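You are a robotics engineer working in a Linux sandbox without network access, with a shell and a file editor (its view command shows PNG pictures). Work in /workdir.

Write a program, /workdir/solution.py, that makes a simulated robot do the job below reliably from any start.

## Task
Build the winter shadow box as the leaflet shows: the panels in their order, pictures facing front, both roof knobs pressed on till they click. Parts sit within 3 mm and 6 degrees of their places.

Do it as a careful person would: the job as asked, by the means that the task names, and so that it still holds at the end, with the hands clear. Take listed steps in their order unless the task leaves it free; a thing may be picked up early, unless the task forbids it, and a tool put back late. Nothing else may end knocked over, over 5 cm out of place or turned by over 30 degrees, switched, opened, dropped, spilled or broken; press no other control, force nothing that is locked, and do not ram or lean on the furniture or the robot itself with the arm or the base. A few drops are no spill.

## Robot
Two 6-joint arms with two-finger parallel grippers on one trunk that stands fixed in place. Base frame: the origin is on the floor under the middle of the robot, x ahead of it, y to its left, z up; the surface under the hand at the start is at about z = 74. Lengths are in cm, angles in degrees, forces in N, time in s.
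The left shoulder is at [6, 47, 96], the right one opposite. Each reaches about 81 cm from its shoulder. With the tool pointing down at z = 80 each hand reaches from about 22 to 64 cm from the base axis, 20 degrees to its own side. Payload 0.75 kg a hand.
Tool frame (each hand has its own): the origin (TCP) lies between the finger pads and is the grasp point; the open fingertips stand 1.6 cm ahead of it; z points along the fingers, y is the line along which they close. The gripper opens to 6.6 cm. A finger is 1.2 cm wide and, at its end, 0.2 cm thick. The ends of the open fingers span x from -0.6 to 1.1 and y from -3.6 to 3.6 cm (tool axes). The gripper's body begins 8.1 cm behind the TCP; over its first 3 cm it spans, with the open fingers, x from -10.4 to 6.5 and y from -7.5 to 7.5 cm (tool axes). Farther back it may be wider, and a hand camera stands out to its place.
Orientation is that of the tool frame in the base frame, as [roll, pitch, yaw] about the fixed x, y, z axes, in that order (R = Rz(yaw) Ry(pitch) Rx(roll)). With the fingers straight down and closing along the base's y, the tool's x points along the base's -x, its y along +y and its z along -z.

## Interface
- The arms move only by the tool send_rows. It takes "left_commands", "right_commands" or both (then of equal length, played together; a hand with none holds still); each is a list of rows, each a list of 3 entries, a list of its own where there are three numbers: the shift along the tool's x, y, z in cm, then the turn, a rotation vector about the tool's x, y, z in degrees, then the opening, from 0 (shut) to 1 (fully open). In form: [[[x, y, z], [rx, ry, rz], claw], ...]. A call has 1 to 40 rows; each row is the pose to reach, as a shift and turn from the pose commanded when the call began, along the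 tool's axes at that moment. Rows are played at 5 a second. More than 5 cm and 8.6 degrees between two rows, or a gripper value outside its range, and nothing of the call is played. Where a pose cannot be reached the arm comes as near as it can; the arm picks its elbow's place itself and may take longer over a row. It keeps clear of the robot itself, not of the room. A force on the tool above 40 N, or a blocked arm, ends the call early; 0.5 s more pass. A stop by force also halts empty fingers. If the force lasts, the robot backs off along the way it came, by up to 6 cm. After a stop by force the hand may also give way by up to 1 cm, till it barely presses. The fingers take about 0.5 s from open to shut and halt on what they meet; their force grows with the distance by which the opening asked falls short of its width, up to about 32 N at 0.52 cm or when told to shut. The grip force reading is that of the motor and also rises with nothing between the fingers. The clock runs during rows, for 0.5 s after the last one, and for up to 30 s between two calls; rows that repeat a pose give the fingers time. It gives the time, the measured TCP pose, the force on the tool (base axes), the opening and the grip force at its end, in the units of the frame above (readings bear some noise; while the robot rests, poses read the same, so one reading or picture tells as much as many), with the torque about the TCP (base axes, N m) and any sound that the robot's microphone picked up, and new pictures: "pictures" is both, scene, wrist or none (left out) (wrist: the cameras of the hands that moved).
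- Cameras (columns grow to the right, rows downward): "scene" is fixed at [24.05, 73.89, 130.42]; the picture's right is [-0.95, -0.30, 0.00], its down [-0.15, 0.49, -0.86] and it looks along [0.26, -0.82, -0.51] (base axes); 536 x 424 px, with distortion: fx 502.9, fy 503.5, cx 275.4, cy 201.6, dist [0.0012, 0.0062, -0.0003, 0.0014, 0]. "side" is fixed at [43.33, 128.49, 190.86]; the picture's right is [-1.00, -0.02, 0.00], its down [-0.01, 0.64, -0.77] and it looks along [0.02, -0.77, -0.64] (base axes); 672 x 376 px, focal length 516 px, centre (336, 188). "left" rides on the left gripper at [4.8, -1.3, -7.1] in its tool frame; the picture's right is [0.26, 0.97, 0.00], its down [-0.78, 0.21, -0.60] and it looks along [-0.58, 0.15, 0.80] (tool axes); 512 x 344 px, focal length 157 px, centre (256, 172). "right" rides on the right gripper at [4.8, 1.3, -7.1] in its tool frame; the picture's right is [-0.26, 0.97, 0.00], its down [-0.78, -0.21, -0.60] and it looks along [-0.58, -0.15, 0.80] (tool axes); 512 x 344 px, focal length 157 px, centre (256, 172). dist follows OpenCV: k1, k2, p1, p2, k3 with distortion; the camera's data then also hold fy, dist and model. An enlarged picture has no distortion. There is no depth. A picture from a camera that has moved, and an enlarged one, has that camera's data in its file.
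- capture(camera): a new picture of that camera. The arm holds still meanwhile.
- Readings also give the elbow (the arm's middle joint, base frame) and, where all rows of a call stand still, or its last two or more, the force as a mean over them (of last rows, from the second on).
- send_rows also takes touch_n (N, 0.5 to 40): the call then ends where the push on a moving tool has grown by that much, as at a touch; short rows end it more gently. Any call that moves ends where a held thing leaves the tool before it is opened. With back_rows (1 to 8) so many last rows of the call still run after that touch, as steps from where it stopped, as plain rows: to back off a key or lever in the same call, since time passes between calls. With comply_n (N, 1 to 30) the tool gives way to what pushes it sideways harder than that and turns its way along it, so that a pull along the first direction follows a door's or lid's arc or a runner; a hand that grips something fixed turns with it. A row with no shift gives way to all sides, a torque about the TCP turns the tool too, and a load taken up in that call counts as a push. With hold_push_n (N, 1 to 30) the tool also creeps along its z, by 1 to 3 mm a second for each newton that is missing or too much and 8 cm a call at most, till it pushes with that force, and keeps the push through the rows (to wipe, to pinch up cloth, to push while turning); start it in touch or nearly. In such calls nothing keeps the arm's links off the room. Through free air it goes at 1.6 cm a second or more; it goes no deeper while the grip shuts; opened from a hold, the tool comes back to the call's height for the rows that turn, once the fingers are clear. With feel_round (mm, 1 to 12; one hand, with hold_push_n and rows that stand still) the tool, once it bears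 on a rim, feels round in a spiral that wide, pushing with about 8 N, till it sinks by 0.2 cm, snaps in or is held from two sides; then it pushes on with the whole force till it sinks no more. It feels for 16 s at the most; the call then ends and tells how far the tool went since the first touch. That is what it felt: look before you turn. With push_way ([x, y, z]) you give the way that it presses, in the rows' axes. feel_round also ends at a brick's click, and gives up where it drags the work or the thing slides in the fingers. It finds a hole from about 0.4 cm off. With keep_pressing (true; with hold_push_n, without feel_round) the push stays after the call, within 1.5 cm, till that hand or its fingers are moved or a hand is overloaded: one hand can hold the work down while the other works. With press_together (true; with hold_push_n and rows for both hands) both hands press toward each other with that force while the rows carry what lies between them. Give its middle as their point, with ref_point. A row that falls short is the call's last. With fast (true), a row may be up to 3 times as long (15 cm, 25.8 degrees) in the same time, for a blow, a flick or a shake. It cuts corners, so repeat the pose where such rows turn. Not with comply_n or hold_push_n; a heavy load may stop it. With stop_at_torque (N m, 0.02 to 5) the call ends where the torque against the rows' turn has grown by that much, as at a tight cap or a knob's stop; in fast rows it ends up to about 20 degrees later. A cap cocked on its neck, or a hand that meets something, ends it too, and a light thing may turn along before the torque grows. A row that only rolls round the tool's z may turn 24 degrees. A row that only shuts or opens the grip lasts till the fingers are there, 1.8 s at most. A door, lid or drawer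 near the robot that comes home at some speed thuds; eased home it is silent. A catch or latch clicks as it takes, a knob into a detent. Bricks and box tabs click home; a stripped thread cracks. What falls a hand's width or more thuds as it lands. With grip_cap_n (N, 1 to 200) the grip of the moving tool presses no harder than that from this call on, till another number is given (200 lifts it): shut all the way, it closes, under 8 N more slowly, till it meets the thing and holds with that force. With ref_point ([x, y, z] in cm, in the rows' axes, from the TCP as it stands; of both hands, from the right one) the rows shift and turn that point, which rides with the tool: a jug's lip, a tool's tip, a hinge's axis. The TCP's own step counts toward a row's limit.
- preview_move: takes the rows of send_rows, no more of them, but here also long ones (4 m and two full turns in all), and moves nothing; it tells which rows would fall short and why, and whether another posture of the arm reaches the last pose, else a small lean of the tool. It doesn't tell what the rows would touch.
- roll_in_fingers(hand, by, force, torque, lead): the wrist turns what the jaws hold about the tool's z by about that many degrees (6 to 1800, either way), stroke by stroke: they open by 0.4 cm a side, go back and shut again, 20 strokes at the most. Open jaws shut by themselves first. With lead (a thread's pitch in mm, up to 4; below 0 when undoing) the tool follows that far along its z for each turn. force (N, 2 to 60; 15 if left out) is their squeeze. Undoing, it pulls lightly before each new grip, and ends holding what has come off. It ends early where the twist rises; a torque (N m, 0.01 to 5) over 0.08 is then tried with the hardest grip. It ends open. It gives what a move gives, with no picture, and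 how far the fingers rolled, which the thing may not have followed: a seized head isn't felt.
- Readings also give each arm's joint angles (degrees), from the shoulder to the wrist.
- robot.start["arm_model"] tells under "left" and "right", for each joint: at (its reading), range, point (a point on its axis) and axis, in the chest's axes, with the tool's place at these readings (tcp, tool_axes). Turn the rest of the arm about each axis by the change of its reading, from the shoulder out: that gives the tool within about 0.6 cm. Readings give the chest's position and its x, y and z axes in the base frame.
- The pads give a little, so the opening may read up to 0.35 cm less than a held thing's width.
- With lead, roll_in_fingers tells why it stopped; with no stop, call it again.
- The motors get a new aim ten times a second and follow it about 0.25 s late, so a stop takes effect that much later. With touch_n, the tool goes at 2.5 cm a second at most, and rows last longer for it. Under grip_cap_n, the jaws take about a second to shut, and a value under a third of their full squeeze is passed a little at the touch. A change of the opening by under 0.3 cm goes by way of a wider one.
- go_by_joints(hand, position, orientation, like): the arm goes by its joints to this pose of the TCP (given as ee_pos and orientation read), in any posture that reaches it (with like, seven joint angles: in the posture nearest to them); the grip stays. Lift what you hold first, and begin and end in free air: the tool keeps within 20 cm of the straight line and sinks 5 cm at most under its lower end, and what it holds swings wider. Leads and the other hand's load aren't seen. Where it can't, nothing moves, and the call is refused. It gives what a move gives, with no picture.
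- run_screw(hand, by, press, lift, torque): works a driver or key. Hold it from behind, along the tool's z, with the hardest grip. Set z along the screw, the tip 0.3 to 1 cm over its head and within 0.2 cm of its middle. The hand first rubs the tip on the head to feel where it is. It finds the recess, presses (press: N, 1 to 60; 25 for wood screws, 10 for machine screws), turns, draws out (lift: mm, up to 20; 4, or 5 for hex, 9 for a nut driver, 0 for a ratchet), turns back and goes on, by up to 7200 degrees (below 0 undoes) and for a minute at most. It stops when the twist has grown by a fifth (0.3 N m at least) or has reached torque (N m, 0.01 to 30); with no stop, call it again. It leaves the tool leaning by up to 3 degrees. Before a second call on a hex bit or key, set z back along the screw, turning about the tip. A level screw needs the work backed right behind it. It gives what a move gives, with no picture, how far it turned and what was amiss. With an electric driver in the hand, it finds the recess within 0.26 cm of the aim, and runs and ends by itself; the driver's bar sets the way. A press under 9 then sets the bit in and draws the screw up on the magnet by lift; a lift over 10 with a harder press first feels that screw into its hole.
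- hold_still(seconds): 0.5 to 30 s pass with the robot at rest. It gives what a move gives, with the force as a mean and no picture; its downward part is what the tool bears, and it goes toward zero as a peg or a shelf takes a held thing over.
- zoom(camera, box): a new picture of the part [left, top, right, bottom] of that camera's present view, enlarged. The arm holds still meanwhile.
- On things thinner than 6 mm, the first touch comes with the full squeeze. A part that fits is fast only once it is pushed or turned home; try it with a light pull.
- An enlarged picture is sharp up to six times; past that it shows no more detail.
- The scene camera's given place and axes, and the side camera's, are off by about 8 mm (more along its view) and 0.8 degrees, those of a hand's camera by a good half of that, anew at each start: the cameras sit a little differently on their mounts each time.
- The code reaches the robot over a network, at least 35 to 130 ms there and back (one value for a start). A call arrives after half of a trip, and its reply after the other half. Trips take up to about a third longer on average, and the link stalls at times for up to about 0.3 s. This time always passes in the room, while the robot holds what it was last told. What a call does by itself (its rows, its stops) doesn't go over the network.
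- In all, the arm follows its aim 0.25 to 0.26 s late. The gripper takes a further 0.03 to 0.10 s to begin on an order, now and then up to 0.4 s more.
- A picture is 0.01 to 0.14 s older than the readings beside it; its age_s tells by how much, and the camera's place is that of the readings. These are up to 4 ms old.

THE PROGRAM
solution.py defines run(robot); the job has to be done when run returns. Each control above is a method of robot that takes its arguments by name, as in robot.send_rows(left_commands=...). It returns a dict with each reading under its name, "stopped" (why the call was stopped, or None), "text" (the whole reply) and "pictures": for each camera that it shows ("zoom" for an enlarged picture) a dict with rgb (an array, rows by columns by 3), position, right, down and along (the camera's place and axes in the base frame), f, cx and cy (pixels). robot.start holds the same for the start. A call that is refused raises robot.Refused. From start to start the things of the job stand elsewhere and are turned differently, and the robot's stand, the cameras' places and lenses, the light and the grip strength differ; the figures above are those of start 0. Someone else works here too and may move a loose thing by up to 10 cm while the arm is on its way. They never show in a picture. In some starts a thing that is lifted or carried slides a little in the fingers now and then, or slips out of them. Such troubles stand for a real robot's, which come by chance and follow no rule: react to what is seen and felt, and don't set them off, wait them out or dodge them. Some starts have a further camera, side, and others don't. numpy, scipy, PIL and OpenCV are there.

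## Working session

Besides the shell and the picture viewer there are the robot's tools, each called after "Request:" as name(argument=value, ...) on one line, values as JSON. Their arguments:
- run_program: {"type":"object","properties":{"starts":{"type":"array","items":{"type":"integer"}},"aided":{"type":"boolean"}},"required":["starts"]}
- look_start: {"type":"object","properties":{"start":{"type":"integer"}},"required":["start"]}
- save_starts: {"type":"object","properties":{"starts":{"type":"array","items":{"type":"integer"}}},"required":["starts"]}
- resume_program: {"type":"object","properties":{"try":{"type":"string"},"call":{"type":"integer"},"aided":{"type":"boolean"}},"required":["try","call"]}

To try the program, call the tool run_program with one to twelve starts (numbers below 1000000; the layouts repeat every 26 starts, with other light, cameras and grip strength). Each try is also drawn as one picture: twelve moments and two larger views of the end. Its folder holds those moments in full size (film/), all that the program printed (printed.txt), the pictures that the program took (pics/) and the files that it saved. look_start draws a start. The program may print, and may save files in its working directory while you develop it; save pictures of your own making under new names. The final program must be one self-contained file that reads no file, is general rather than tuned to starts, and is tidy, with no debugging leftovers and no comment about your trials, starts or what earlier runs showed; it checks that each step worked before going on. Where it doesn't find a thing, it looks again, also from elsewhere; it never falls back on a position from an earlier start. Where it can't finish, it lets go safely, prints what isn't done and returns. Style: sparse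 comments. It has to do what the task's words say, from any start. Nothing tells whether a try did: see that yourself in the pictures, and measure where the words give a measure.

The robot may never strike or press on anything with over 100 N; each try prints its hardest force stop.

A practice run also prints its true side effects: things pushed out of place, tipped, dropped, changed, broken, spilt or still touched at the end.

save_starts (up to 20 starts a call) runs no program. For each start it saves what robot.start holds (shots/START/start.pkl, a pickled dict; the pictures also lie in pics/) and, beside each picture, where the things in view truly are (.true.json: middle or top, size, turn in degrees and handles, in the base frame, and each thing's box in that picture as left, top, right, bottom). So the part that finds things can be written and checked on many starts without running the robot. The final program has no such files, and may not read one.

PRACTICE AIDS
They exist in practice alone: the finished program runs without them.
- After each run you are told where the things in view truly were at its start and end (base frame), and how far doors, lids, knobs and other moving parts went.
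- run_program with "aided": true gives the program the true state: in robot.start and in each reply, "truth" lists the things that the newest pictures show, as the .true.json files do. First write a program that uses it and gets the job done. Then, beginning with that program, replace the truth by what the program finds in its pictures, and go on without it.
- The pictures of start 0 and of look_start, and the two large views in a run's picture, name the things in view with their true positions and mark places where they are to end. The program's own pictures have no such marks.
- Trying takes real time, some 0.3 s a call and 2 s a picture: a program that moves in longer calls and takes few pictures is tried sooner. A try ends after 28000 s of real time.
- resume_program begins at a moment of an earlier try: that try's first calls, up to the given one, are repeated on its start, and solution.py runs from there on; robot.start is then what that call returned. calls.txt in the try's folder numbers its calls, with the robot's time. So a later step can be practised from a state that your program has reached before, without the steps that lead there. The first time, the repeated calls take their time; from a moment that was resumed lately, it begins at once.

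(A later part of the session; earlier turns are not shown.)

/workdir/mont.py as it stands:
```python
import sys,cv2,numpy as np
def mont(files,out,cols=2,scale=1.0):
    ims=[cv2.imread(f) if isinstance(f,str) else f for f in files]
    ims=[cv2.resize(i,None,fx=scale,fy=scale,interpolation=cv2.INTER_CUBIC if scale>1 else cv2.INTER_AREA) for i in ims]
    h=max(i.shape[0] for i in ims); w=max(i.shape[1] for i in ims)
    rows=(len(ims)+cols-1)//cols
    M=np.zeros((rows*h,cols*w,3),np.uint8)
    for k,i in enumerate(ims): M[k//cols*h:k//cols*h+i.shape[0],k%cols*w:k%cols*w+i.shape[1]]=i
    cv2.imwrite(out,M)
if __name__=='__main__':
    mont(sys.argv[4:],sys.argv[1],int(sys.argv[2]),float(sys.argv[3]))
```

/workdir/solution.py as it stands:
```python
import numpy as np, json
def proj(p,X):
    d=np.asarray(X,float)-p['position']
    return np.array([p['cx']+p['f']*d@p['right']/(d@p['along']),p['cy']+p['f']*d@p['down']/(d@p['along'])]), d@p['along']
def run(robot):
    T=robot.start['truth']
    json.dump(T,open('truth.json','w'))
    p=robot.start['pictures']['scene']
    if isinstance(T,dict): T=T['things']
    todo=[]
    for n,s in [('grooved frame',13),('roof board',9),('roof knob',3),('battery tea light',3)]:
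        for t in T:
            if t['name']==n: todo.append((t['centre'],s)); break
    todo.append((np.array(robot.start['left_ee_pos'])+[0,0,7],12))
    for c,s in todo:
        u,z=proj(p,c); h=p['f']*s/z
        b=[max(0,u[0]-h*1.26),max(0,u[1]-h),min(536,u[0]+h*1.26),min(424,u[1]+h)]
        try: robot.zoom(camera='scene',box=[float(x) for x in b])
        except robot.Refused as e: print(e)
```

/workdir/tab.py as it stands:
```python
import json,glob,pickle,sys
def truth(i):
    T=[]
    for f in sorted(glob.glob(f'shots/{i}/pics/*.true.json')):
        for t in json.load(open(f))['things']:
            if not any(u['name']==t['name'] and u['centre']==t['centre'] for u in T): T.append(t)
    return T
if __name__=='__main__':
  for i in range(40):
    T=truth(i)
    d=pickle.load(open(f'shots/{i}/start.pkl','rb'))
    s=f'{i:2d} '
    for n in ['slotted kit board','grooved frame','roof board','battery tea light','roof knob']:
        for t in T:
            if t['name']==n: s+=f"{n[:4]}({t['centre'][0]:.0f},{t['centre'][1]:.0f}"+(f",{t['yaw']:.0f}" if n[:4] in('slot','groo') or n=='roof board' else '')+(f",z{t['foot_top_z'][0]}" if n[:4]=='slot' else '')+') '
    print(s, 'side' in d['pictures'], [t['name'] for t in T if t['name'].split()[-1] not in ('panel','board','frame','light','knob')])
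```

View /workdir/v/a.png

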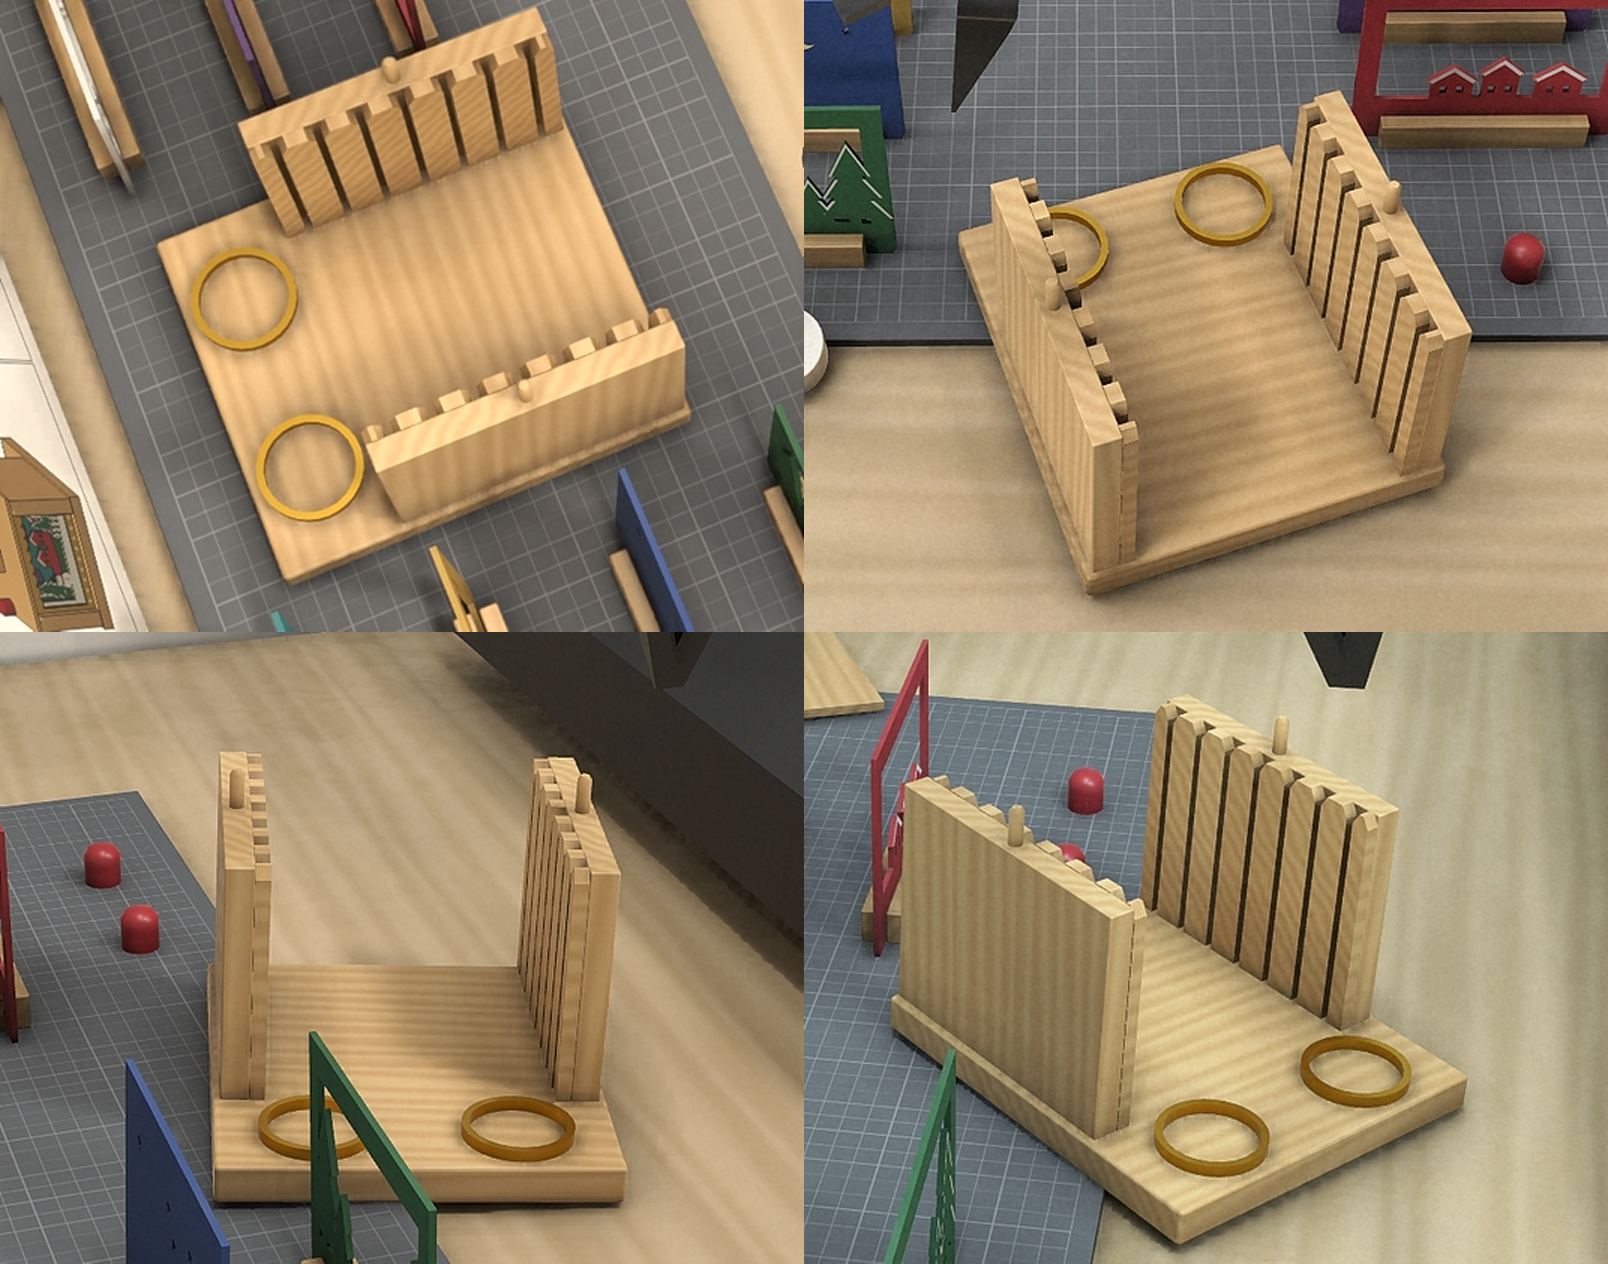

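View /workdir/v/b.png

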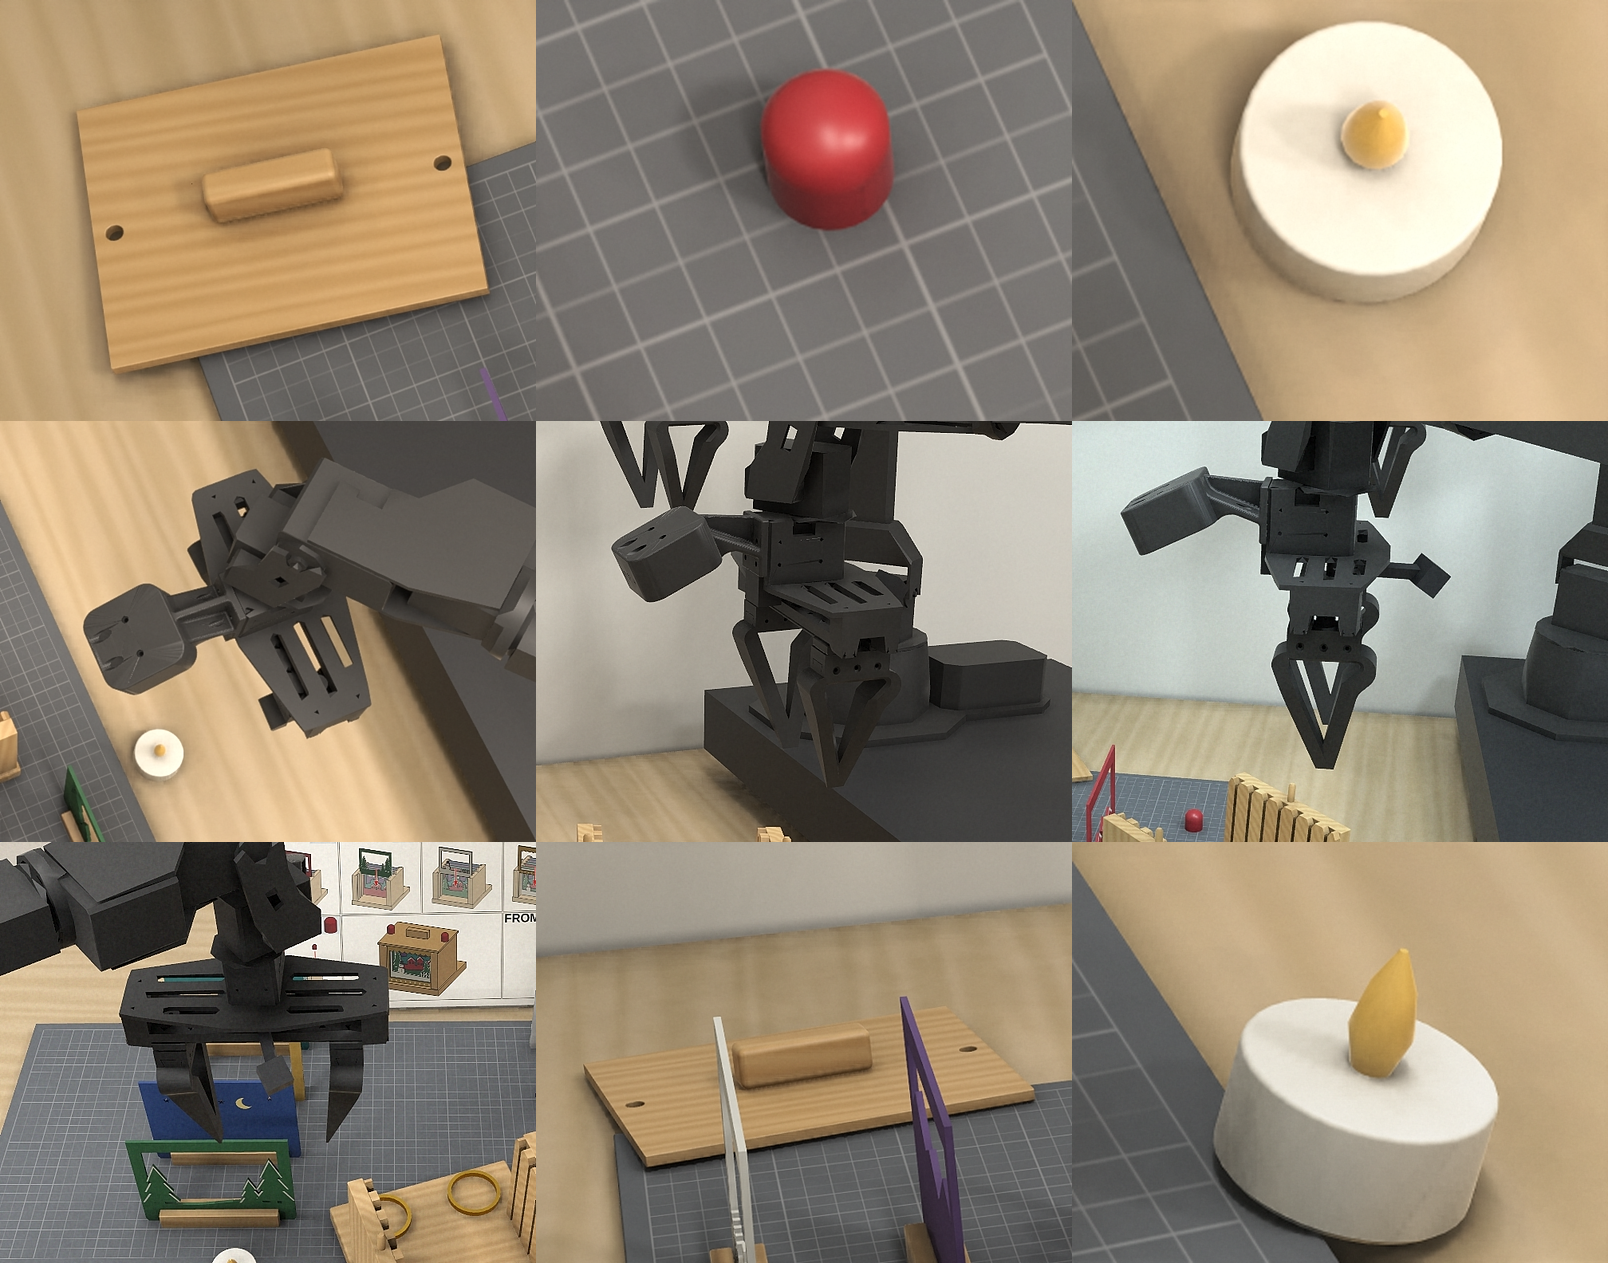

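```bash
mkdir -p /workdir/src; cd /workdir; cat > src/a_base.py <<'E'
import math

import cv2
import numpy as np
from scipy import ndimage
from scipy.spatial.transform import Rotation

X, Y, Z = np.eye(3)
SIDE = {"left": 1, "right": -1}


def unit(v):
    v = np.asarray(v, float)
    return v / (np.linalg.norm(v, axis=-1, keepdims=True) + 1e-12)


def rot(axis, deg):
    return cv2.Rodrigues(unit(axis) * math.radians(deg))[0]


def rotvec(R):
    return Rotation.from_matrix(R).as_rotvec()


def pose(p=(0, 0, 0), R=None):
    T = np.eye(4)
    T[:3, 3] = p
    if R is not None:
        T[:3, :3] = R
    return T


def inv(T):
    return pose(-T[:3, :3].T @ T[:3, 3], T[:3, :3].T)


def apply(T, pts):
    return np.asarray(pts, float) @ T[:3, :3].T + T[:3, 3]


def step(v):
    """The pose made of a shift v[:3] and a rotation vector v[3:]."""
    return pose(v[:3], cv2.Rodrigues(np.asarray(v[3:], float))[0])


def twist(T):
    return np.r_[T[:3, 3], rotvec(T[:3, :3])]


def shifted(T, d):
    return pose(T[:3, 3] + np.asarray(d, float), T[:3, :3])


def apart(A, B):
    """Distance (cm) and angle (degrees) between two poses."""
    v = twist(inv(A) @ B)
    return np.linalg.norm(v[:3]), math.degrees(np.linalg.norm(v[3:]))


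def between(A, B, s):
    return A @ step(s * twist(inv(A) @ B))


def yaw_of(T):
    return math.degrees(math.atan2(T[1, 0], T[0, 0]))


def wrap(deg):
    return (deg + 180) % 360 - 180
E
cat > src/rec.py <<'E'

import pickle as _pk, time as _tm, traceback as _tb
class _Rec:
    def __init__(s, r):
        s._r = r; s.start = r.start; s.Refused = r.Refused; s.log = [('start', {}, s._pack(r.start))]
    def _pack(s, d):
        d = dict(d); d['pictures'] = {k: {**v, 'rgb': cv2.imencode('.png', v['rgb'])[1]} for k, v in d.get('pictures', {}).items()}
        return d
    def __getattr__(s, n):
        f = getattr(s._r, n)
        def g(**k):
            try: d = f(**k)
            except s._r.Refused as e:
                s.log.append((n, k, 'REFUSED ' + str(e))); raise
            s.log.append((n, k, s._pack(d))); return d
        return g
_run = run
def run(robot):
    r = _Rec(robot); t = _tm.process_time(); w = _tm.time()
    try: _run(r)
    except Exception: open('trace.txt','w').write(_tb.format_exc()); print(_tb.format_exc()[-1500:])
    finally:
        _pk.dump(r.log, open('log.pkl', 'wb')); print('cpu %.0f wall %.0f' % (_tm.process_time() - t, _tm.time() - w))
E
cat > src/x_explore.py <<'E'

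def reading(r, h):
    return pose(r[h + '_ee_pos'], Rotation.from_euler('xyz', r[h + '_orientation'], degrees=True).as_matrix())
DOWN = np.diag([-1., 1, -1])
def run(robot):
    C = {}
    for h in SIDE:
        C[h] = pose(robot.start[h + '_ee_pos'], DOWN)
    def go(h, T, grip=1.0, pics=None, hold=2):
        d, a = apart(C[h], T); n = max(1, int(math.ceil(max(d / 3, a / 7))))
        rows = []
        for s in list(np.arange(1, n + 1) / n) + [1] * hold:
            v = twist(inv(C[h]) @ T) * s
            rows.append([[float(x) for x in v[:3]], [float(x) for x in np.degrees(v[3:])], grip])
        k = {h + '_commands': rows}
        if pics: k['pictures'] = pics
        r = robot.send_rows(**k); C[h] = T
        e = twist(reading(r, h) @ inv(T)); 
        print(h, np.round(reading(r, h)[:3, 3] - T[:3, 3], 2), np.round(np.degrees(e[3:]), 1), r[h + '_force'], r['stopped'])
        return r
    for h, s in SIDE.items():
        for p, yaw, tx, ty, g in [((35, 15, 104), 0, 0, -20, 1), ((40, 20, 100), -30, 0, -25, 0), ((45, 25, 98), -60, 0, -10, 0), ((48, 22, 97), -90, 0, -10, 0.3), ((52, 20, 95), -90, 0, -35, 0.3),
                               ((50, 35, 92), -50, 0, -35, 0.6), ((38, 8, 98), 0, -25, -25, 0), ((38, 8, 98), 45, -20, -10, 1), ((45, 14, 98), 90, 0, 30, 0.3), ((56, 20, 92), 90, 0, 40, 0.3), ((35, 25, 90), 60, 0, 0, 0), ((35, 25, 86), 0, 0, -35, 0), ((30, 30, 104), 0, 0, 0, 1)]:
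            R = rot(Z, s * yaw) @ rot(X, s * tx) @ rot(Y, ty) @ DOWN
            r = go(h, pose((p[0], s * p[1], p[2]), R), g)
            robot.capture(camera=h)
            robot.zoom(camera=h, box=[128, 20, 384, 192])
        print(r['text'])
E
cat src/a_base.py src/x_explore.py src/rec.py > solution.py
```

```text
(no output)
```

Request:
run_program(starts=[0,19])

```text
start 0: the program ran to its end; ended at 65 s after 78 calls; force stops 0; side effects: none; picture: runs/006_start0/film.png
truly, at the start (base frame, cm): grooved frame middle [57.1, -2.0, 81.3], turned -90.0 degrees; arch panel middle [59.7, 15.2, 79.6], turned -90.0 degrees; snowman panel middle [66.3, -19.2, 79.6], turned -90.0 degrees; fir panel middle [45.5, 15.2, 79.6], turned -90.0 degrees; cottage panel middle [52.5, -19.2, 79.6], turned -90.0 degrees; tower panel middle [66.5, 15.2, 79.6], turned -90.0 degrees; mountain panel middle [59.5, -19.2, 79.6], turned -90.0 degrees; sky panel middle [52.3, 15.2, 79.6], turned -90.0 degrees; roof board middle [51.7, -40.0, 75.7], turned 83.0 degrees; battery tea light middle [53.2, 33.1, 76.4], turned -91.0 degrees; battery tea light middle [29.7, 26.4, 75.8], turned -100.0 degrees; roof knob middle [45.0, -21.0, 75.6], turned 90.0 degrees; roof knob middle [45.0, -29.0, 75.6], turned 90.0 degrees; slotted kit board middle [55.5, -2.0, 75.1], turned -90.0 degrees
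truly, at the end (base frame, cm): grooved frame middle [57.1, -2.0, 81.3], turned -90.0 degrees; arch panel middle [59.7, 15.2, 79.6], turned -90.0 degrees; snowman panel middle [66.3, -19.2, 79.6], turned -90.0 degrees; fir panel middle [45.5, 15.2, 79.6], turned -90.0 degrees; cottage panel middle [52.5, -19.2, 79.6], turned -90.0 degrees; tower panel middle [66.5, 15.2, 79.6], turned -90.0 degrees; mountain panel middle [59.5, -19.2, 79.6], turned -90.0 degrees; sky panel middle [52.3, 15.2, 79.6], turned -90.0 degrees; roof board middle [51.7, -40.0, 75.7], turned 83.0 degrees; battery tea light middle [53.2, 33.1, 76.4], turned -91.0 degrees; battery tea light middle [29.7, 26.4, 75.8], turned -100.0 degrees; roof knob middle [45.0, -21.0, 75.6], turned 90.0 degrees; roof knob middle [45.0, -29.0, 75.6], turned 90.0 degrees
pos: [30.19, 29.92, 103.57]
left_orientation: [179.3, -0.9, -179.9]
left_force: [-1.0, -0.1, -6.7]
left_mean force: [-0.31, -0.52, -5.52]
left_torque: [-0.08, -0.31, 0.04]
left_finger_gap: 6.57
left_gripper_force: 0.1
left_joint angles: [35.2, -10.9, 0.0, 106.8, 0.0, 85.3, 35.3]
left_elbow: [6.09, 46.9, 126.6]
right_ee_pos: [30.94, -17.37, 107.63]
right_orientation: [-179.3, -0.2, -179.9]
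right_force: [-2.2, 0.6, 0.1]
right_mean force: [-0.25, -0.13, -0.28]
right_torque: [0.0, 0.02, 0.0]
right_finger_gap: 6.61
right_gripper_force: 0.2
right_joint angles: [50.0, 6.0, 0.0, 79.4, -0.2, 95.2, 49.9]
right_elbow: [11.8, -40.1, 125.19]
left joints allow a turn about the tool's z of: [210.0, -140.0]
chest position: [-0.0, 0.01, 95.99]
chest axes: [[1.0, 0.0, 0.0], [0.0, 1.0, 0.0], [0.0, 0.0, 1.0]]
right [-0.09 -0.06  0.5 ] [-0.3  0.2 -0.2] [3.0, 4.7, 6.6] None
right [-0.09  0.19 -0.65] [-1.   1.  -0.2] [9.7, 10.8, 1.6] None
right [-0.23  0.02  0.18] [-0.2  0.1  0.2] [-11.4, -4.8, -3.8] None
right [-0.12 -0.07  0.13] [-0.3  0.6 -0.3] [-16.6, -8.1, -5.0] None
right [-0.05  0.1   0.42] [-0.3  0.2  0.5] [-2.8, -0.5, 3.4] None
right [-0.12  0.06 -0.53] [0.  1.7 0.6] [14.8, 2.3, -2.1] None
right [ 0.16 -0.37 -0.16] [-0.5  0.1  0.1] [-7.8, -11.3, -3.1] None
right [-0.15 -0.29  0.07] [-0.4  0.  -0.2] [-4.9, -8.1, -1.6] None
right [-0.13 -0.11  0.23] [-0.2 -0.2  0.3] [-6.4, -2.6, -0.2] None
right [-0.12 -0.18 -0.03] [-0.6  0.8  0. ] [-18.4, -4.4, -1.7] None
right [-0.18 -0.09 -0.4 ] [-0.9  0.9 -0.2] [11.2, 6.9, -1.6] None
right [ 0.   -0.24 -0.18] [-1.   0.8 -0.4] [8.1, 8.7, -3.5] None
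right [-0.22  0.   -0.37] [-0.8  1.1  0.1] [-0.6, 1.0, -7.8] None
time: 64.9
left_ee_pos: [30.31, 29.9, 103.97]
left_orientation: [179.8, -0.5, -179.8]
left_force: [1.4, -1.0, 0.2]
left_mean force: [1.19, -0.95, -0.8]
left_torque: [-0.03, -0.02, 0.01]
left_finger_gap: 6.57
left_gripper_force: 0.0
left_joint angles: [35.1, -11.2, 0.0, 106.3, 0.1, 85.5, 35.3]
left_elbow: [5.99, 47.01, 126.59]
right_ee_pos: [29.78, -30.0, 103.63]
right_orientation: [-179.2, -1.1, -179.9]
right_force: [-0.6, 1.0, -7.8]
right_mean force: [-0.84, 0.87, -7.22]
right_torque: [0.13, -0.37, -0.02]
right_finger_gap: 6.61
right_gripper_force: 0.0
right_joint angles: [35.6, -11.5, 0.0, 107.2, 0.0, 85.7, 35.4]
right_elbow: [5.91, -47.09, 126.59]
right joints allow a turn about the tool's z of: [140.0, -210.0]
chest position: [-0.0, 0.01, 95.99]
chest axes: [[1.0, 0.0, 0.0], [0.0, 1.0, 0.0], [0.0, 0.0, 1.0]]
cpu 1 wall 84

start 19: the program ran to its end; ended at 69 s after 78 calls; force stops 0; side effects: none; picture: runs/006_start19/film.png
truly, at the start (base frame, cm): grooved frame middle [38.8, -4.6, 81.1], turned -71.0 degrees; arch panel middle [59.7, 15.2, 79.6], turned -90.0 degrees; snowman panel middle [66.3, -19.2, 79.6], turned -90.0 degrees; fir panel middle [45.5, 15.2, 79.6], turned -90.0 degrees; cottage panel middle [52.5, -19.2, 79.6], turned -90.0 degrees; tower panel middle [66.5, 15.2, 79.6], turned -90.0 degrees; mountain panel middle [59.5, -19.2, 79.6], turned -90.0 degrees; sky panel middle [52.3, 15.2, 79.6], turned -90.0 degrees; roof board middle [70.3, -37.3, 75.7], turned -3.0 degrees; battery tea light middle [39.2, 13.4, 76.2], turned -145.0 degrees; battery tea light middle [37.6, 26.6, 75.8], turned 57.0 degrees; roof knob middle [44.2, -20.0,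 75.6], turned 39.0 degrees; roof knob middle [45.0, -29.0, 75.6], turned 90.0 degrees; slotted kit board middle [55.5, -2.0, 75.1], turned -90.0 degrees
truly, at the end (base frame, cm): grooved frame middle [38.8, -4.6, 81.1], turned -71.0 degrees; arch panel middle [59.7, 15.2, 79.6], turned -90.0 degrees; snowman panel middle [66.3, -19.2, 79.6], turned -90.0 degrees; fir panel middle [45.5, 15.2, 79.6], turned -90.0 degrees; cottage panel middle [52.5, -19.2, 79.6], turned -90.0 degrees; tower panel middle [66.5, 15.2, 79.6], turned -90.0 degrees; mountain panel middle [59.5, -19.2, 79.6], turned -90.0 degrees; sky panel middle [52.3, 15.2, 79.6], turned -90.0 degrees; roof board middle [70.3, -37.3, 75.7], turned -3.0 degrees; battery tea light middle [39.2, 13.4, 76.2], turned -145.0 degrees; battery tea light middle [37.6, 26.6, 75.8], turned 57.0 degrees; roof knob middle [44.2, -20.0, 75.6], turned 39.0 degrees; roof knob middle [45.0, -29.0, 75.6], turned 90.0 degrees
, -1.0, 180.0]
left_force: [2.4, -1.4, -6.3]
left_mean force: [1.12, -2.28, -6.02]
left_torque: [-0.1, -0.27, 0.02]
left_finger_gap: 6.56
left_gripper_force: 0.0
left_joint angles: [35.3, -11.3, 0.0, 106.8, -0.1, 85.8, 35.2]
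left_elbow: [6.01, 47.01, 126.59]
right_ee_pos: [36.68, -24.85, 102.23]
right_orientation: [-179.7, -0.5, -179.9]
right_force: [-0.3, -0.1, 0.2]
right_mean force: [-0.36, -0.21, -0.2]
right_torque: [0.07, 0.01, 0.01]
right_finger_gap: 6.59
right_gripper_force: 0.2
right_joint angles: [35.8, 4.4, 0.0, 91.9, 0.0, 84.4, 35.7]
right_elbow: [12.71, -42.18, 125.51]
left joints allow a turn about the tool's z of: [210.0, -140.0]
chest position: [0.01, -0.02, 96.0]
chest axes: [[1.0, 0.0, 0.0], [0.0, 1.0, 0.0], [0.0, 0.0, 1.0]]
head pan, tilt: [-0.4, 47.0]
right [-0.14 -0.14  0.02] [-0.3  0.6 -0.1] [-4.6, -6.0, -1.3] None
right [ 0.1   0.15 -0.67] [-1.2  1.3  0.1] [11.2, 10.3, 3.1] None
right [-0.31 -0.12  0.1 ] [-0.1  0.5 -0.1] [-13.1, -5.6, -5.9] None
right [-0.12 -0.15  0.03] [-0.1  0.4 -0. ] [-16.6, -7.1, -4.5] None
right [0.03 0.08 0.44] [-0.   0.2  0.4] [3.5, 0.5, 5.9] None
right [-0.15  0.16 -0.91] [0.  1.6 0.6] [14.6, 0.4, -2.5] None
right [-0.12 -0.28  0.06] [-0.4  0.3 -0.2] [-8.6, -11.9, -3.2] None
right [-0.08 -0.24  0.04] [-0.3 -0.   0. ] [-8.3, -12.6, -4.4] None
right [-0.08  0.    0.25] [-0.1 -0.   0.3] [-6.9, -3.7, 0.4] None
right [-0.32  0.02 -0.04] [-0.2  0.5 -0.1] [-19.3, -5.0, -1.6] None
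right [ 0.08 -0.11 -0.4 ] [-0.7  1.2  0.1] [10.9, 7.4, -2.2] None
right [-0.01 -0.2  -0.33] [-1.   0.7 -0.4] [9.6, 9.6, -4.5] None
right [-0.11  0.02 -0.52] [-0.9  1.3 -0.1] [-0.9, 0.1, -9.2] None
time: 68.7
left_ee_pos: [30.04, 30.09, 104.2]
left_orientation: [179.7, -0.4, -179.9]
left_force: [2.8, -2.5, -0.4]
left_mean force: [2.49, -2.07, -0.32]
left_torque: [0.0, -0.04, 0.01]
left_finger_gap: 6.56
left_gripper_force: 0.0
left_joint angles: [35.1, -11.8, 0.0, 106.4, 0.0, 85.9, 35.2]
left_elbow: [5.7, 47.19, 126.6]
right_ee_pos: [29.89, -29.98, 103.48]
right_orientation: [-179.1, -1.3, 179.9]
right_force: [-0.9, 0.1, -9.2]
right_mean force: [-0.69, 0.14, -6.95]
right_torque: [0.06, -0.3, 0.0]
right_finger_gap: 6.56
right_gripper_force: 0.0
right_joint angles: [35.5, -11.1, 0.0, 107.2, 0.1, 85.5, 35.5]
right_elbow: [6.0, -47.01, 126.6]
right joints allow a turn about the tool's z of: [140.0, -210.0]
chest position: [0.01, -0.02, 96.0]
chest axes: [[1.0, 0.0, 0.0], [0.0, 1.0, 0.0], [0.0, 0.0, 1.0]]
head pan, tilt: [-0.4, 47.0]
cpu 1 wall 87
```

```bash
cd /workdir; ls runs
```

```text
002_start1
004_start0
005_start13
005_start19
005_start24
005_start8
006_start0
006_start19
```

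```bash
cd /workdir; ls runs/006_start0/pics | head -20 | tr '\n' ' '; python3 mont.py v/a.png 3 1 $(ls runs/006_start0/pics/*_left.png | tail -n +2 | head -12)
```

```text
000_left.json 000_left.png 000_right.json 000_right.png 000_scene.json 000_scene.png 000_side.json 000_side.png 002_left.json 002_left.png 003_zoom.json 003_zoom.png 005_left.json 005_left.png 006_zoom.json 006_zoom.png 009_left.json 009_left.png 010_zoom.json 010_zoom.png 
```

View /workdir/v/a.png

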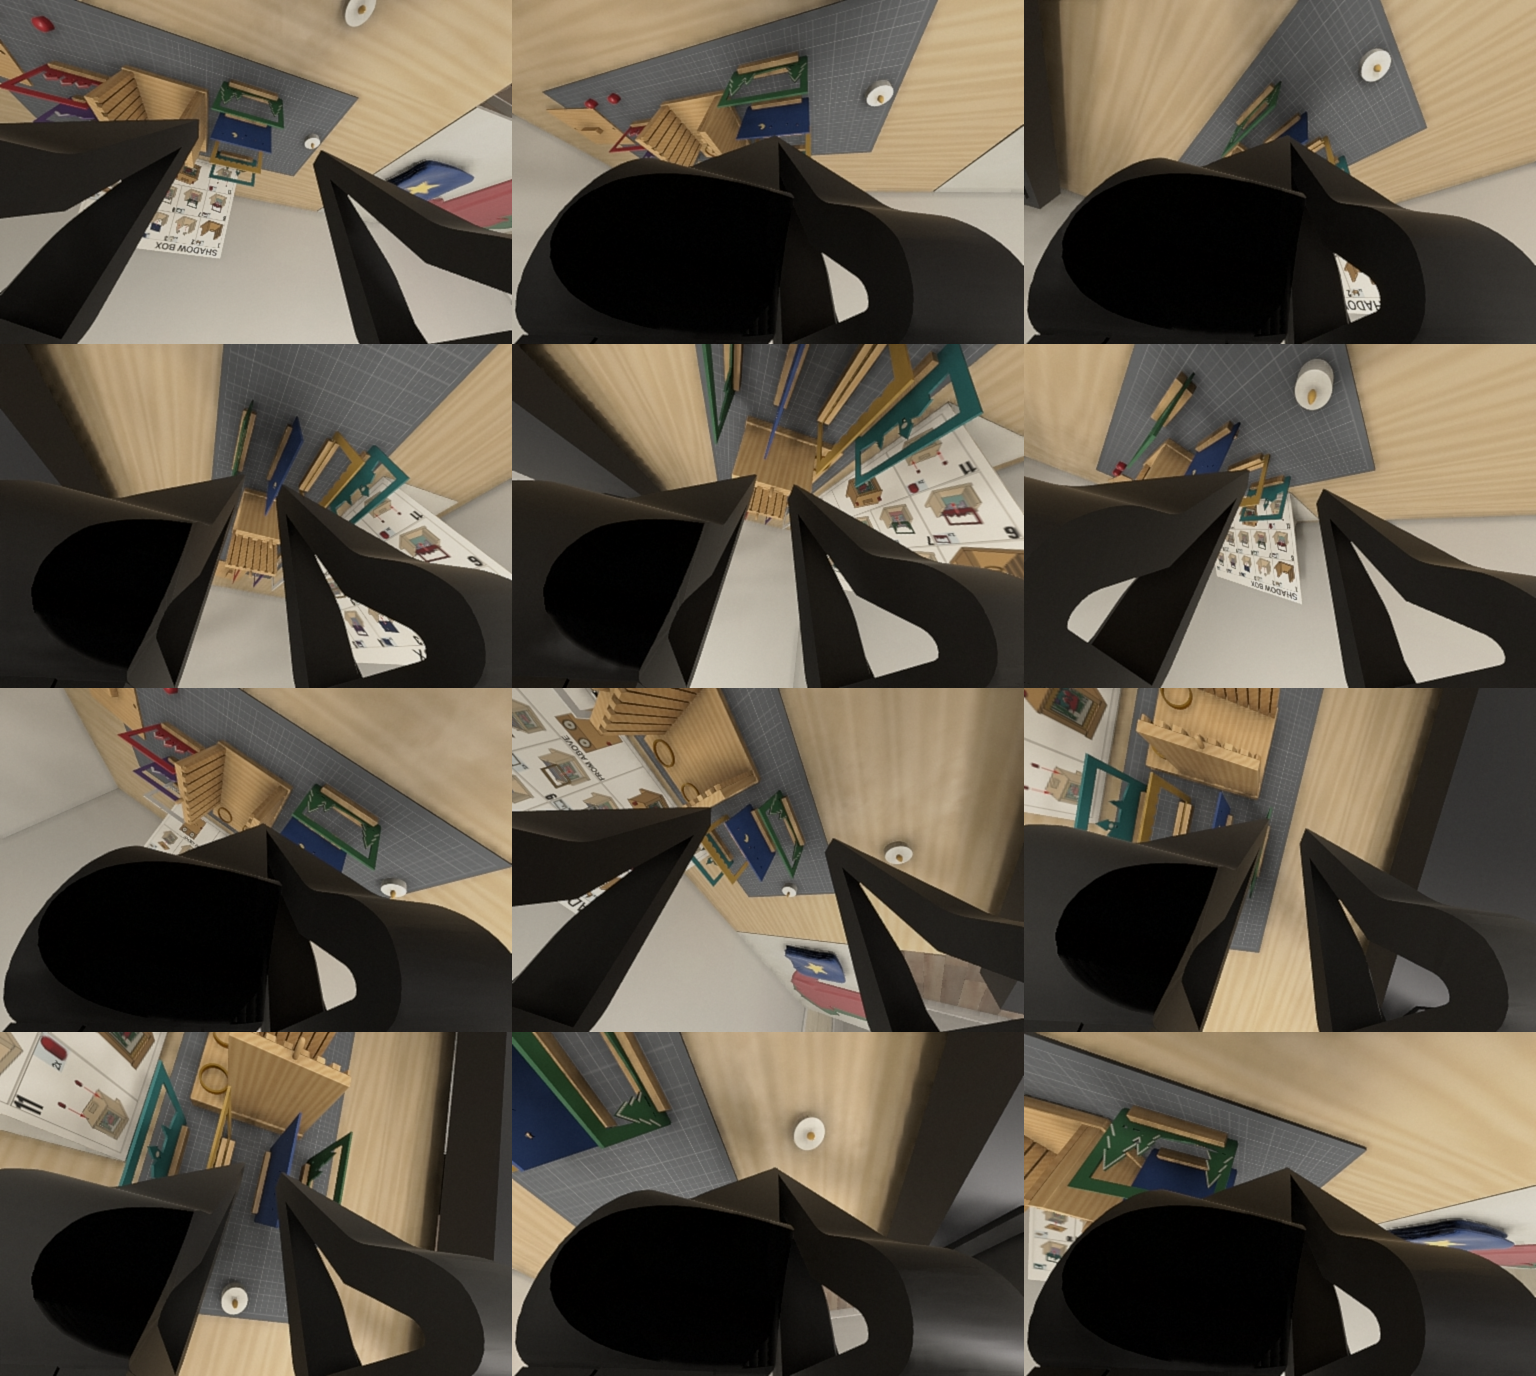

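```bash
cd /workdir
python3 - <<'E'
import json,glob,numpy as np
S=set()
for f in glob.glob('shots/*/pics/000_*.json'):
    if 'true' in f: continue
    d=json.load(open(f)); S.add((f.split('_')[-1],d.get('model'),round(d['f'],-1), round(max(map(abs,d.get('dist',[0]))),2)))
print(sorted(S,key=str))
from scipy.optimize import least_squares
from scipy.spatial.transform import Rotation as Ro
runs=[13,19,24,8]; P0={13:(57.1,-2,81.3,-90),19:(38.8,-4.6,81.1,-71),24:(37.7,-7.5,81.1,-14),8:(38.4,-6.5,81.1,47)}
off={13:(0,0),19:(804,0),24:(0,632),8:(804,632)}
names=['hb','wo','wi','yb','yf','H','px','py','rx','ry','ph']
x0=[1.2,7.8,6.5,3.8,-9,11.7,7.2,-2.6,4,6.6,13.5]
def pts(g):
    hb,wo,wi,yb,yf,H,px,py,rx,ry,ph=g
    return {13:[((8,9.2,hb),(158,243)),((-8,9.2,hb),(289,579)),((-8,-9.2,hb),(690,412)),((wo,yb,H),(239,122)),((wo,yf,H),(537,8)),((-wo,yb,H),(376,472)),((-wo,yf,H),(686,345)),((rx,ry,hb+.4),(244,298)),((-rx,ry,hb+.4),(310,467)),((-wo,yb,hb),(403,519)),((px,py,13.2),(389,65)),((-px,py,13.2),(523,388))],
    19:[((-8,9.2,hb),(958,236)),((8,9.2,hb),(1282,145)),((-8,-9.2,hb),(1084,577)),((-8,-9.2,0),(1088,596)),((8,-9.2,hb),(1445,466)),((8,-9.2,0),(1442,485)),((-wo,yb,H),(990,184)),((-wo,yf,H),(1092,447)),((wo,yf,H),(1473,333)),((wo,yb,H),(1340,90)),((rx,ry,hb+.4),(1224,201)),((-wo,yf,hb),(1096,570)),((px,py,13.2),(1395,187)),((-px,py,13.2),(1051,284)),((-wi,yf,H),(1120,440))],
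    24:[((8,9.2,hb),(213,1170)),((8,9.2,0),(214,1203)),((-8,9.2,hb),(627,1171)),((-8,9.2,0),(625,1202)),((wo,yb,H),(217,868)),((wi,yb,H),(254,869)),((-wo,yb,H),(622,874)),((-wi,yb,H),(589,873)),((wo,yf,H),(219,752)),((-wo,yf,H),(576,758)),((wo,yb,hb),(220,1098)),((-wo,yb,hb),(601,1101)),((-rx,ry,hb+.4),(518,1123)),((px,py,13.5),(236,768)),((-px,py,13.5),(584,773))],
    8:[((8,9.2,hb),(1179,1214)),((8,9.2,0),(1178,1245)),((-8,9.2,hb),(1467,1079)),((-8,9.2,0),(1463,1106)),((8,-9.2,hb),(892,992)),((wo,yb,H),(1110,917)),((wo,yf,H),(905,781)),((-wo,yb,H),(1398,810)),((-wo,yf,H),(1186,694)),((wo,yb,hb),(1094,1137)),((rx,ry,hb+.4),(1211,1132)),((-rx,ry,hb+.4),(1356,1066)),((px,py,13.5),(1016,804)),((-px,py,13.5),(1283,715))]}
cams={r:json.load(open(f'runs/005_start{r}/pics/001_zoom.json')) for r in runs}
def res(v):
    out=[]; D=pts(v[:11])
    for k,r in enumerate(runs):
        w=v[11+6*k:17+6*k]; c=cams[r]
        R=Ro.from_rotvec(w[3:]).as_matrix()@Ro.from_euler('z',P0[r][3],degrees=True).as_matrix()
        for X,u in D[r]:
            d=R@(np.array(X)-[0,0,6.75])+P0[r][:3]+w[:3]-c['position']
            z=d@c['along']; out+= [c['cx']+c['f']*(d@c['right'])/z-(u[0]-off[r][0]+.5)/1.5, c['cy']+c['f']*(d@c['down'])/z-(u[1]-off[r][1]+.5)/1.5]
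    return np.array(out)
s=least_squares(res,np.r_[x0,np.zeros(24)],loss='soft_l1')
print(dict(zip(names,np.round(s.x[:11],2)))); print(np.round(s.x[11:].reshape(4,6),2)); print(np.abs(res(s.x)).max(),res(s.x).std())
E
```

```text
[('left.json', None, 160.0, 0), ('right.json', None, 160.0, 0), ('scene.json', 'radial', 290.0, 0.01), ('scene.json', 'radial', 490.0, 0.01), ('scene.json', 'radial', 500.0, 0.01), ('scene.json', 'radial', 510.0, 0.01), ('scene.json', 'radial', 520.0, 0.01), ('scene.json', 'radial', 540.0, 0.01), ('scene.json', 'radial', 550.0, 0.01), ('scene.json', 'radial', 560.0, 0.01), ('scene.json', 'radial', 570.0, 0.01), ('scene.json', 'radial', 580.0, 0.01), ('scene.json', 'radial', 590.0, 0.01), ('side.json', None, 400.0, 0), ('side.json', None, 420.0, 0), ('side.json', None, 430.0, 0), ('side.json', None, 440.0, 0), ('side.json', None, 450.0, 0), ('side.json', None, 460.0, 0), ('side.json', None, 480.0, 0), ('side.json', None, 490.0, 0), ('side.json', None, 500.0, 0), ('side.json', None, 520.0, 0)]
{'hb': np.float64(1.65), 'wo': np.float64(7.73), 'wi': np.float64(6.56), 'yb': np.float64(3.76), 'yf': np.float64(-9.17), 'H': np.float64(11.74), 'px': np.float64(7.18), 'py': np.float64(-2.68), 'rx': np.float64(4.04), 'ry': np.float64(6.56), 'ph': np.float64(24.4)}
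[[-0.6  -0.8  -0.2   0.    0.01 -0.  ]
 [ 2.57  0.3  -0.72 -0.   -0.04 -0.01]
 [-0.21  0.38  0.12  0.   -0.04 -0.  ]
 [ 0.85 -0.03  0.78 -0.   -0.05 -0.01]]
4.016194130524752 1.0282399039511358
```

```bash
cd /workdir; cat > src/x_explore.py <<'E'
def proj(p,X):
    d=np.asarray(X,float)-p['position']
    return np.array([p['cx']+p['f']*d@p['right']/(d@p['along']),p['cy']+p['f']*d@p['down']/(d@p['along'])]), d@p['along']
def reading(r, h):
    return pose(r[h + '_ee_pos'], Rotation.from_euler('xyz', r[h + '_orientation'], degrees=True).as_matrix())
DOWN = np.diag([-1., 1, -1])
def run(robot):
    C = {}
    for h in SIDE:
        C[h] = pose(robot.start[h + '_ee_pos'], DOWN)
    def go(h, T, grip=1.0, pics=None, hold=2):
        d, a = apart(C[h], T); n = max(1, int(math.ceil(max(d / 3, a / 7))))
        rows = []
        for s in list(np.arange(1, n + 1) / n) + [1] * hold:
            v = twist(inv(C[h]) @ T) * s
            rows.append([[float(x) for x in v[:3]], [float(x) for x in np.degrees(v[3:])], grip])
        k = {h + '_commands': rows}
        if pics: k['pictures'] = pics
        r = robot.send_rows(**k); C[h] = T
        return r
    def look(h, eye, at, size, roll=0):
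        z=unit(np.array(at,float)-eye); y=unit(np.cross(z,-X if abs(z[2])>.9 else -Z)); R=np.c_[np.cross(y,z),y,z]
        R=R@rot(Z,roll)@rot(Y,8)
        T=pose(eye,R)@pose((-4.8,0,7.1))
        r=go(h,T,1.0,'wrist'); p=r['pictures'][h]
        u,d=proj(p,at)
        for s in size:
            w=p['f']*s/d; u[1]=max(u[1],w); 
            robot.zoom(camera=h,box=[float(x) for x in (u[0]-1.49*w,u[1]-w,u[0]+1.49*w,u[1]+w)])
    go('left',pose((28,25,103),DOWN))
    look('right',(32,-12,112),(38,-5,84),[11,6])
    look('right',(30,-26,106),(36,2,84),[9,5])
    look('right',(28,-26,100),(40,-11,85),[8,4])
    look('right',(45,-34,108),(68,-37,76),[9])
    look('right',(36,-26,92),(45,-29,75),[3])
    look('right',(32,-24,100),(58,-19,80),[9])
    go('right',pose((28,-25,103),DOWN))
    look('left',(30,12,112),(38,-5,84),[11,6])
    look('left',(26,22,98),(37,2,85),[8,4])
    look('left',(30,24,92),(37.6,26.6,76),[3.5])
    look('left',(40,30,108),(56,16,78),[14,8])
    look('left',(28,24,98),(50,15,80),[9])
E
cat src/a_base.py src/x_explore.py src/rec.py > solution.py
```

```text
(no output)
```

Request:
run_program(starts=[19])

```text
start 19: the program ran to its end; ended at 36 s after 30 calls; force stops 0; side effects: none; picture: runs/007_start19/film.png
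truly, at the start (base frame, cm): grooved frame middle [38.8, -4.6, 81.1], turned -71.0 degrees; arch panel middle [59.7, 15.2, 79.6], turned -90.0 degrees; snowman panel middle [66.3, -19.2, 79.6], turned -90.0 degrees; fir panel middle [45.5, 15.2, 79.6], turned -90.0 degrees; cottage panel middle [52.5, -19.2, 79.6], turned -90.0 degrees; tower panel middle [66.5, 15.2, 79.6], turned -90.0 degrees; mountain panel middle [59.5, -19.2, 79.6], turned -90.0 degrees; sky panel middle [52.3, 15.2, 79.6], turned -90.0 degrees; roof board middle [70.3, -37.3, 75.7], turned -3.0 degrees; battery tea light middle [39.2, 13.4, 76.2], turned -145.0 degrees; battery tea light middle [37.6, 26.6, 75.8], turned 57.0 degrees; roof knob middle [44.2, -20.0, 75.6], turned 39.0 degrees; roof knob middle [45.0, -29.0, 75.6], turned 90.0 degrees; slotted kit board middle [55.5, -2.0, 75.1], turned -90.0 degrees
truly, at the end (base frame, cm): grooved frame middle [38.8, -4.6, 81.1], turned -71.0 degrees; arch panel middle [59.7, 15.2, 79.6], turned -90.0 degrees; snowman panel middle [66.3, -19.2, 79.6], turned -90.0 degrees; fir panel middle [45.5, 15.2, 79.6], turned -90.0 degrees; cottage panel middle [52.5, -19.2, 79.6], turned -90.0 degrees; tower panel middle [66.5, 15.2, 79.6], turned -90.0 degrees; mountain panel middle [59.5, -19.2, 79.6], turned -90.0 degrees; sky panel middle [52.3, 15.2, 79.6], turned -90.0 degrees; roof board middle [70.3, -37.3, 75.7], turned -3.0 degrees; battery tea light middle [39.2, 13.4, 76.2], turned -145.0 degrees; battery tea light middle [37.6, 26.6, 75.8], turned 57.0 degrees; roof knob middle [44.2, -20.0, 75.6], turned 39.0 degrees; roof knob middle [45.0, -29.0, 75.6], turned 90.0 degrees; slotted kit board middle [55.5, -2.0, 75.1], turned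 -90.0 degrees
cpu 0 wall 49
```

```bash
cd /workdir; python3 mont.py v/a.png 4 0.85 runs/007_start19/pics/*zoom.png; ls runs/007_start19/pics/*zoom.png | xargs -n1 basename | tr '\n' ' '
```

```text
003_zoom.png 004_zoom.png 007_zoom.png 008_zoom.png 010_zoom.png 011_zoom.png 014_zoom.png 016_zoom.png 018_zoom.png 023_zoom.png 024_zoom.png 026_zoom.png 027_zoom.png 030_zoom.png 032_zoom.png 033_zoom.png 036_zoom.png 
```

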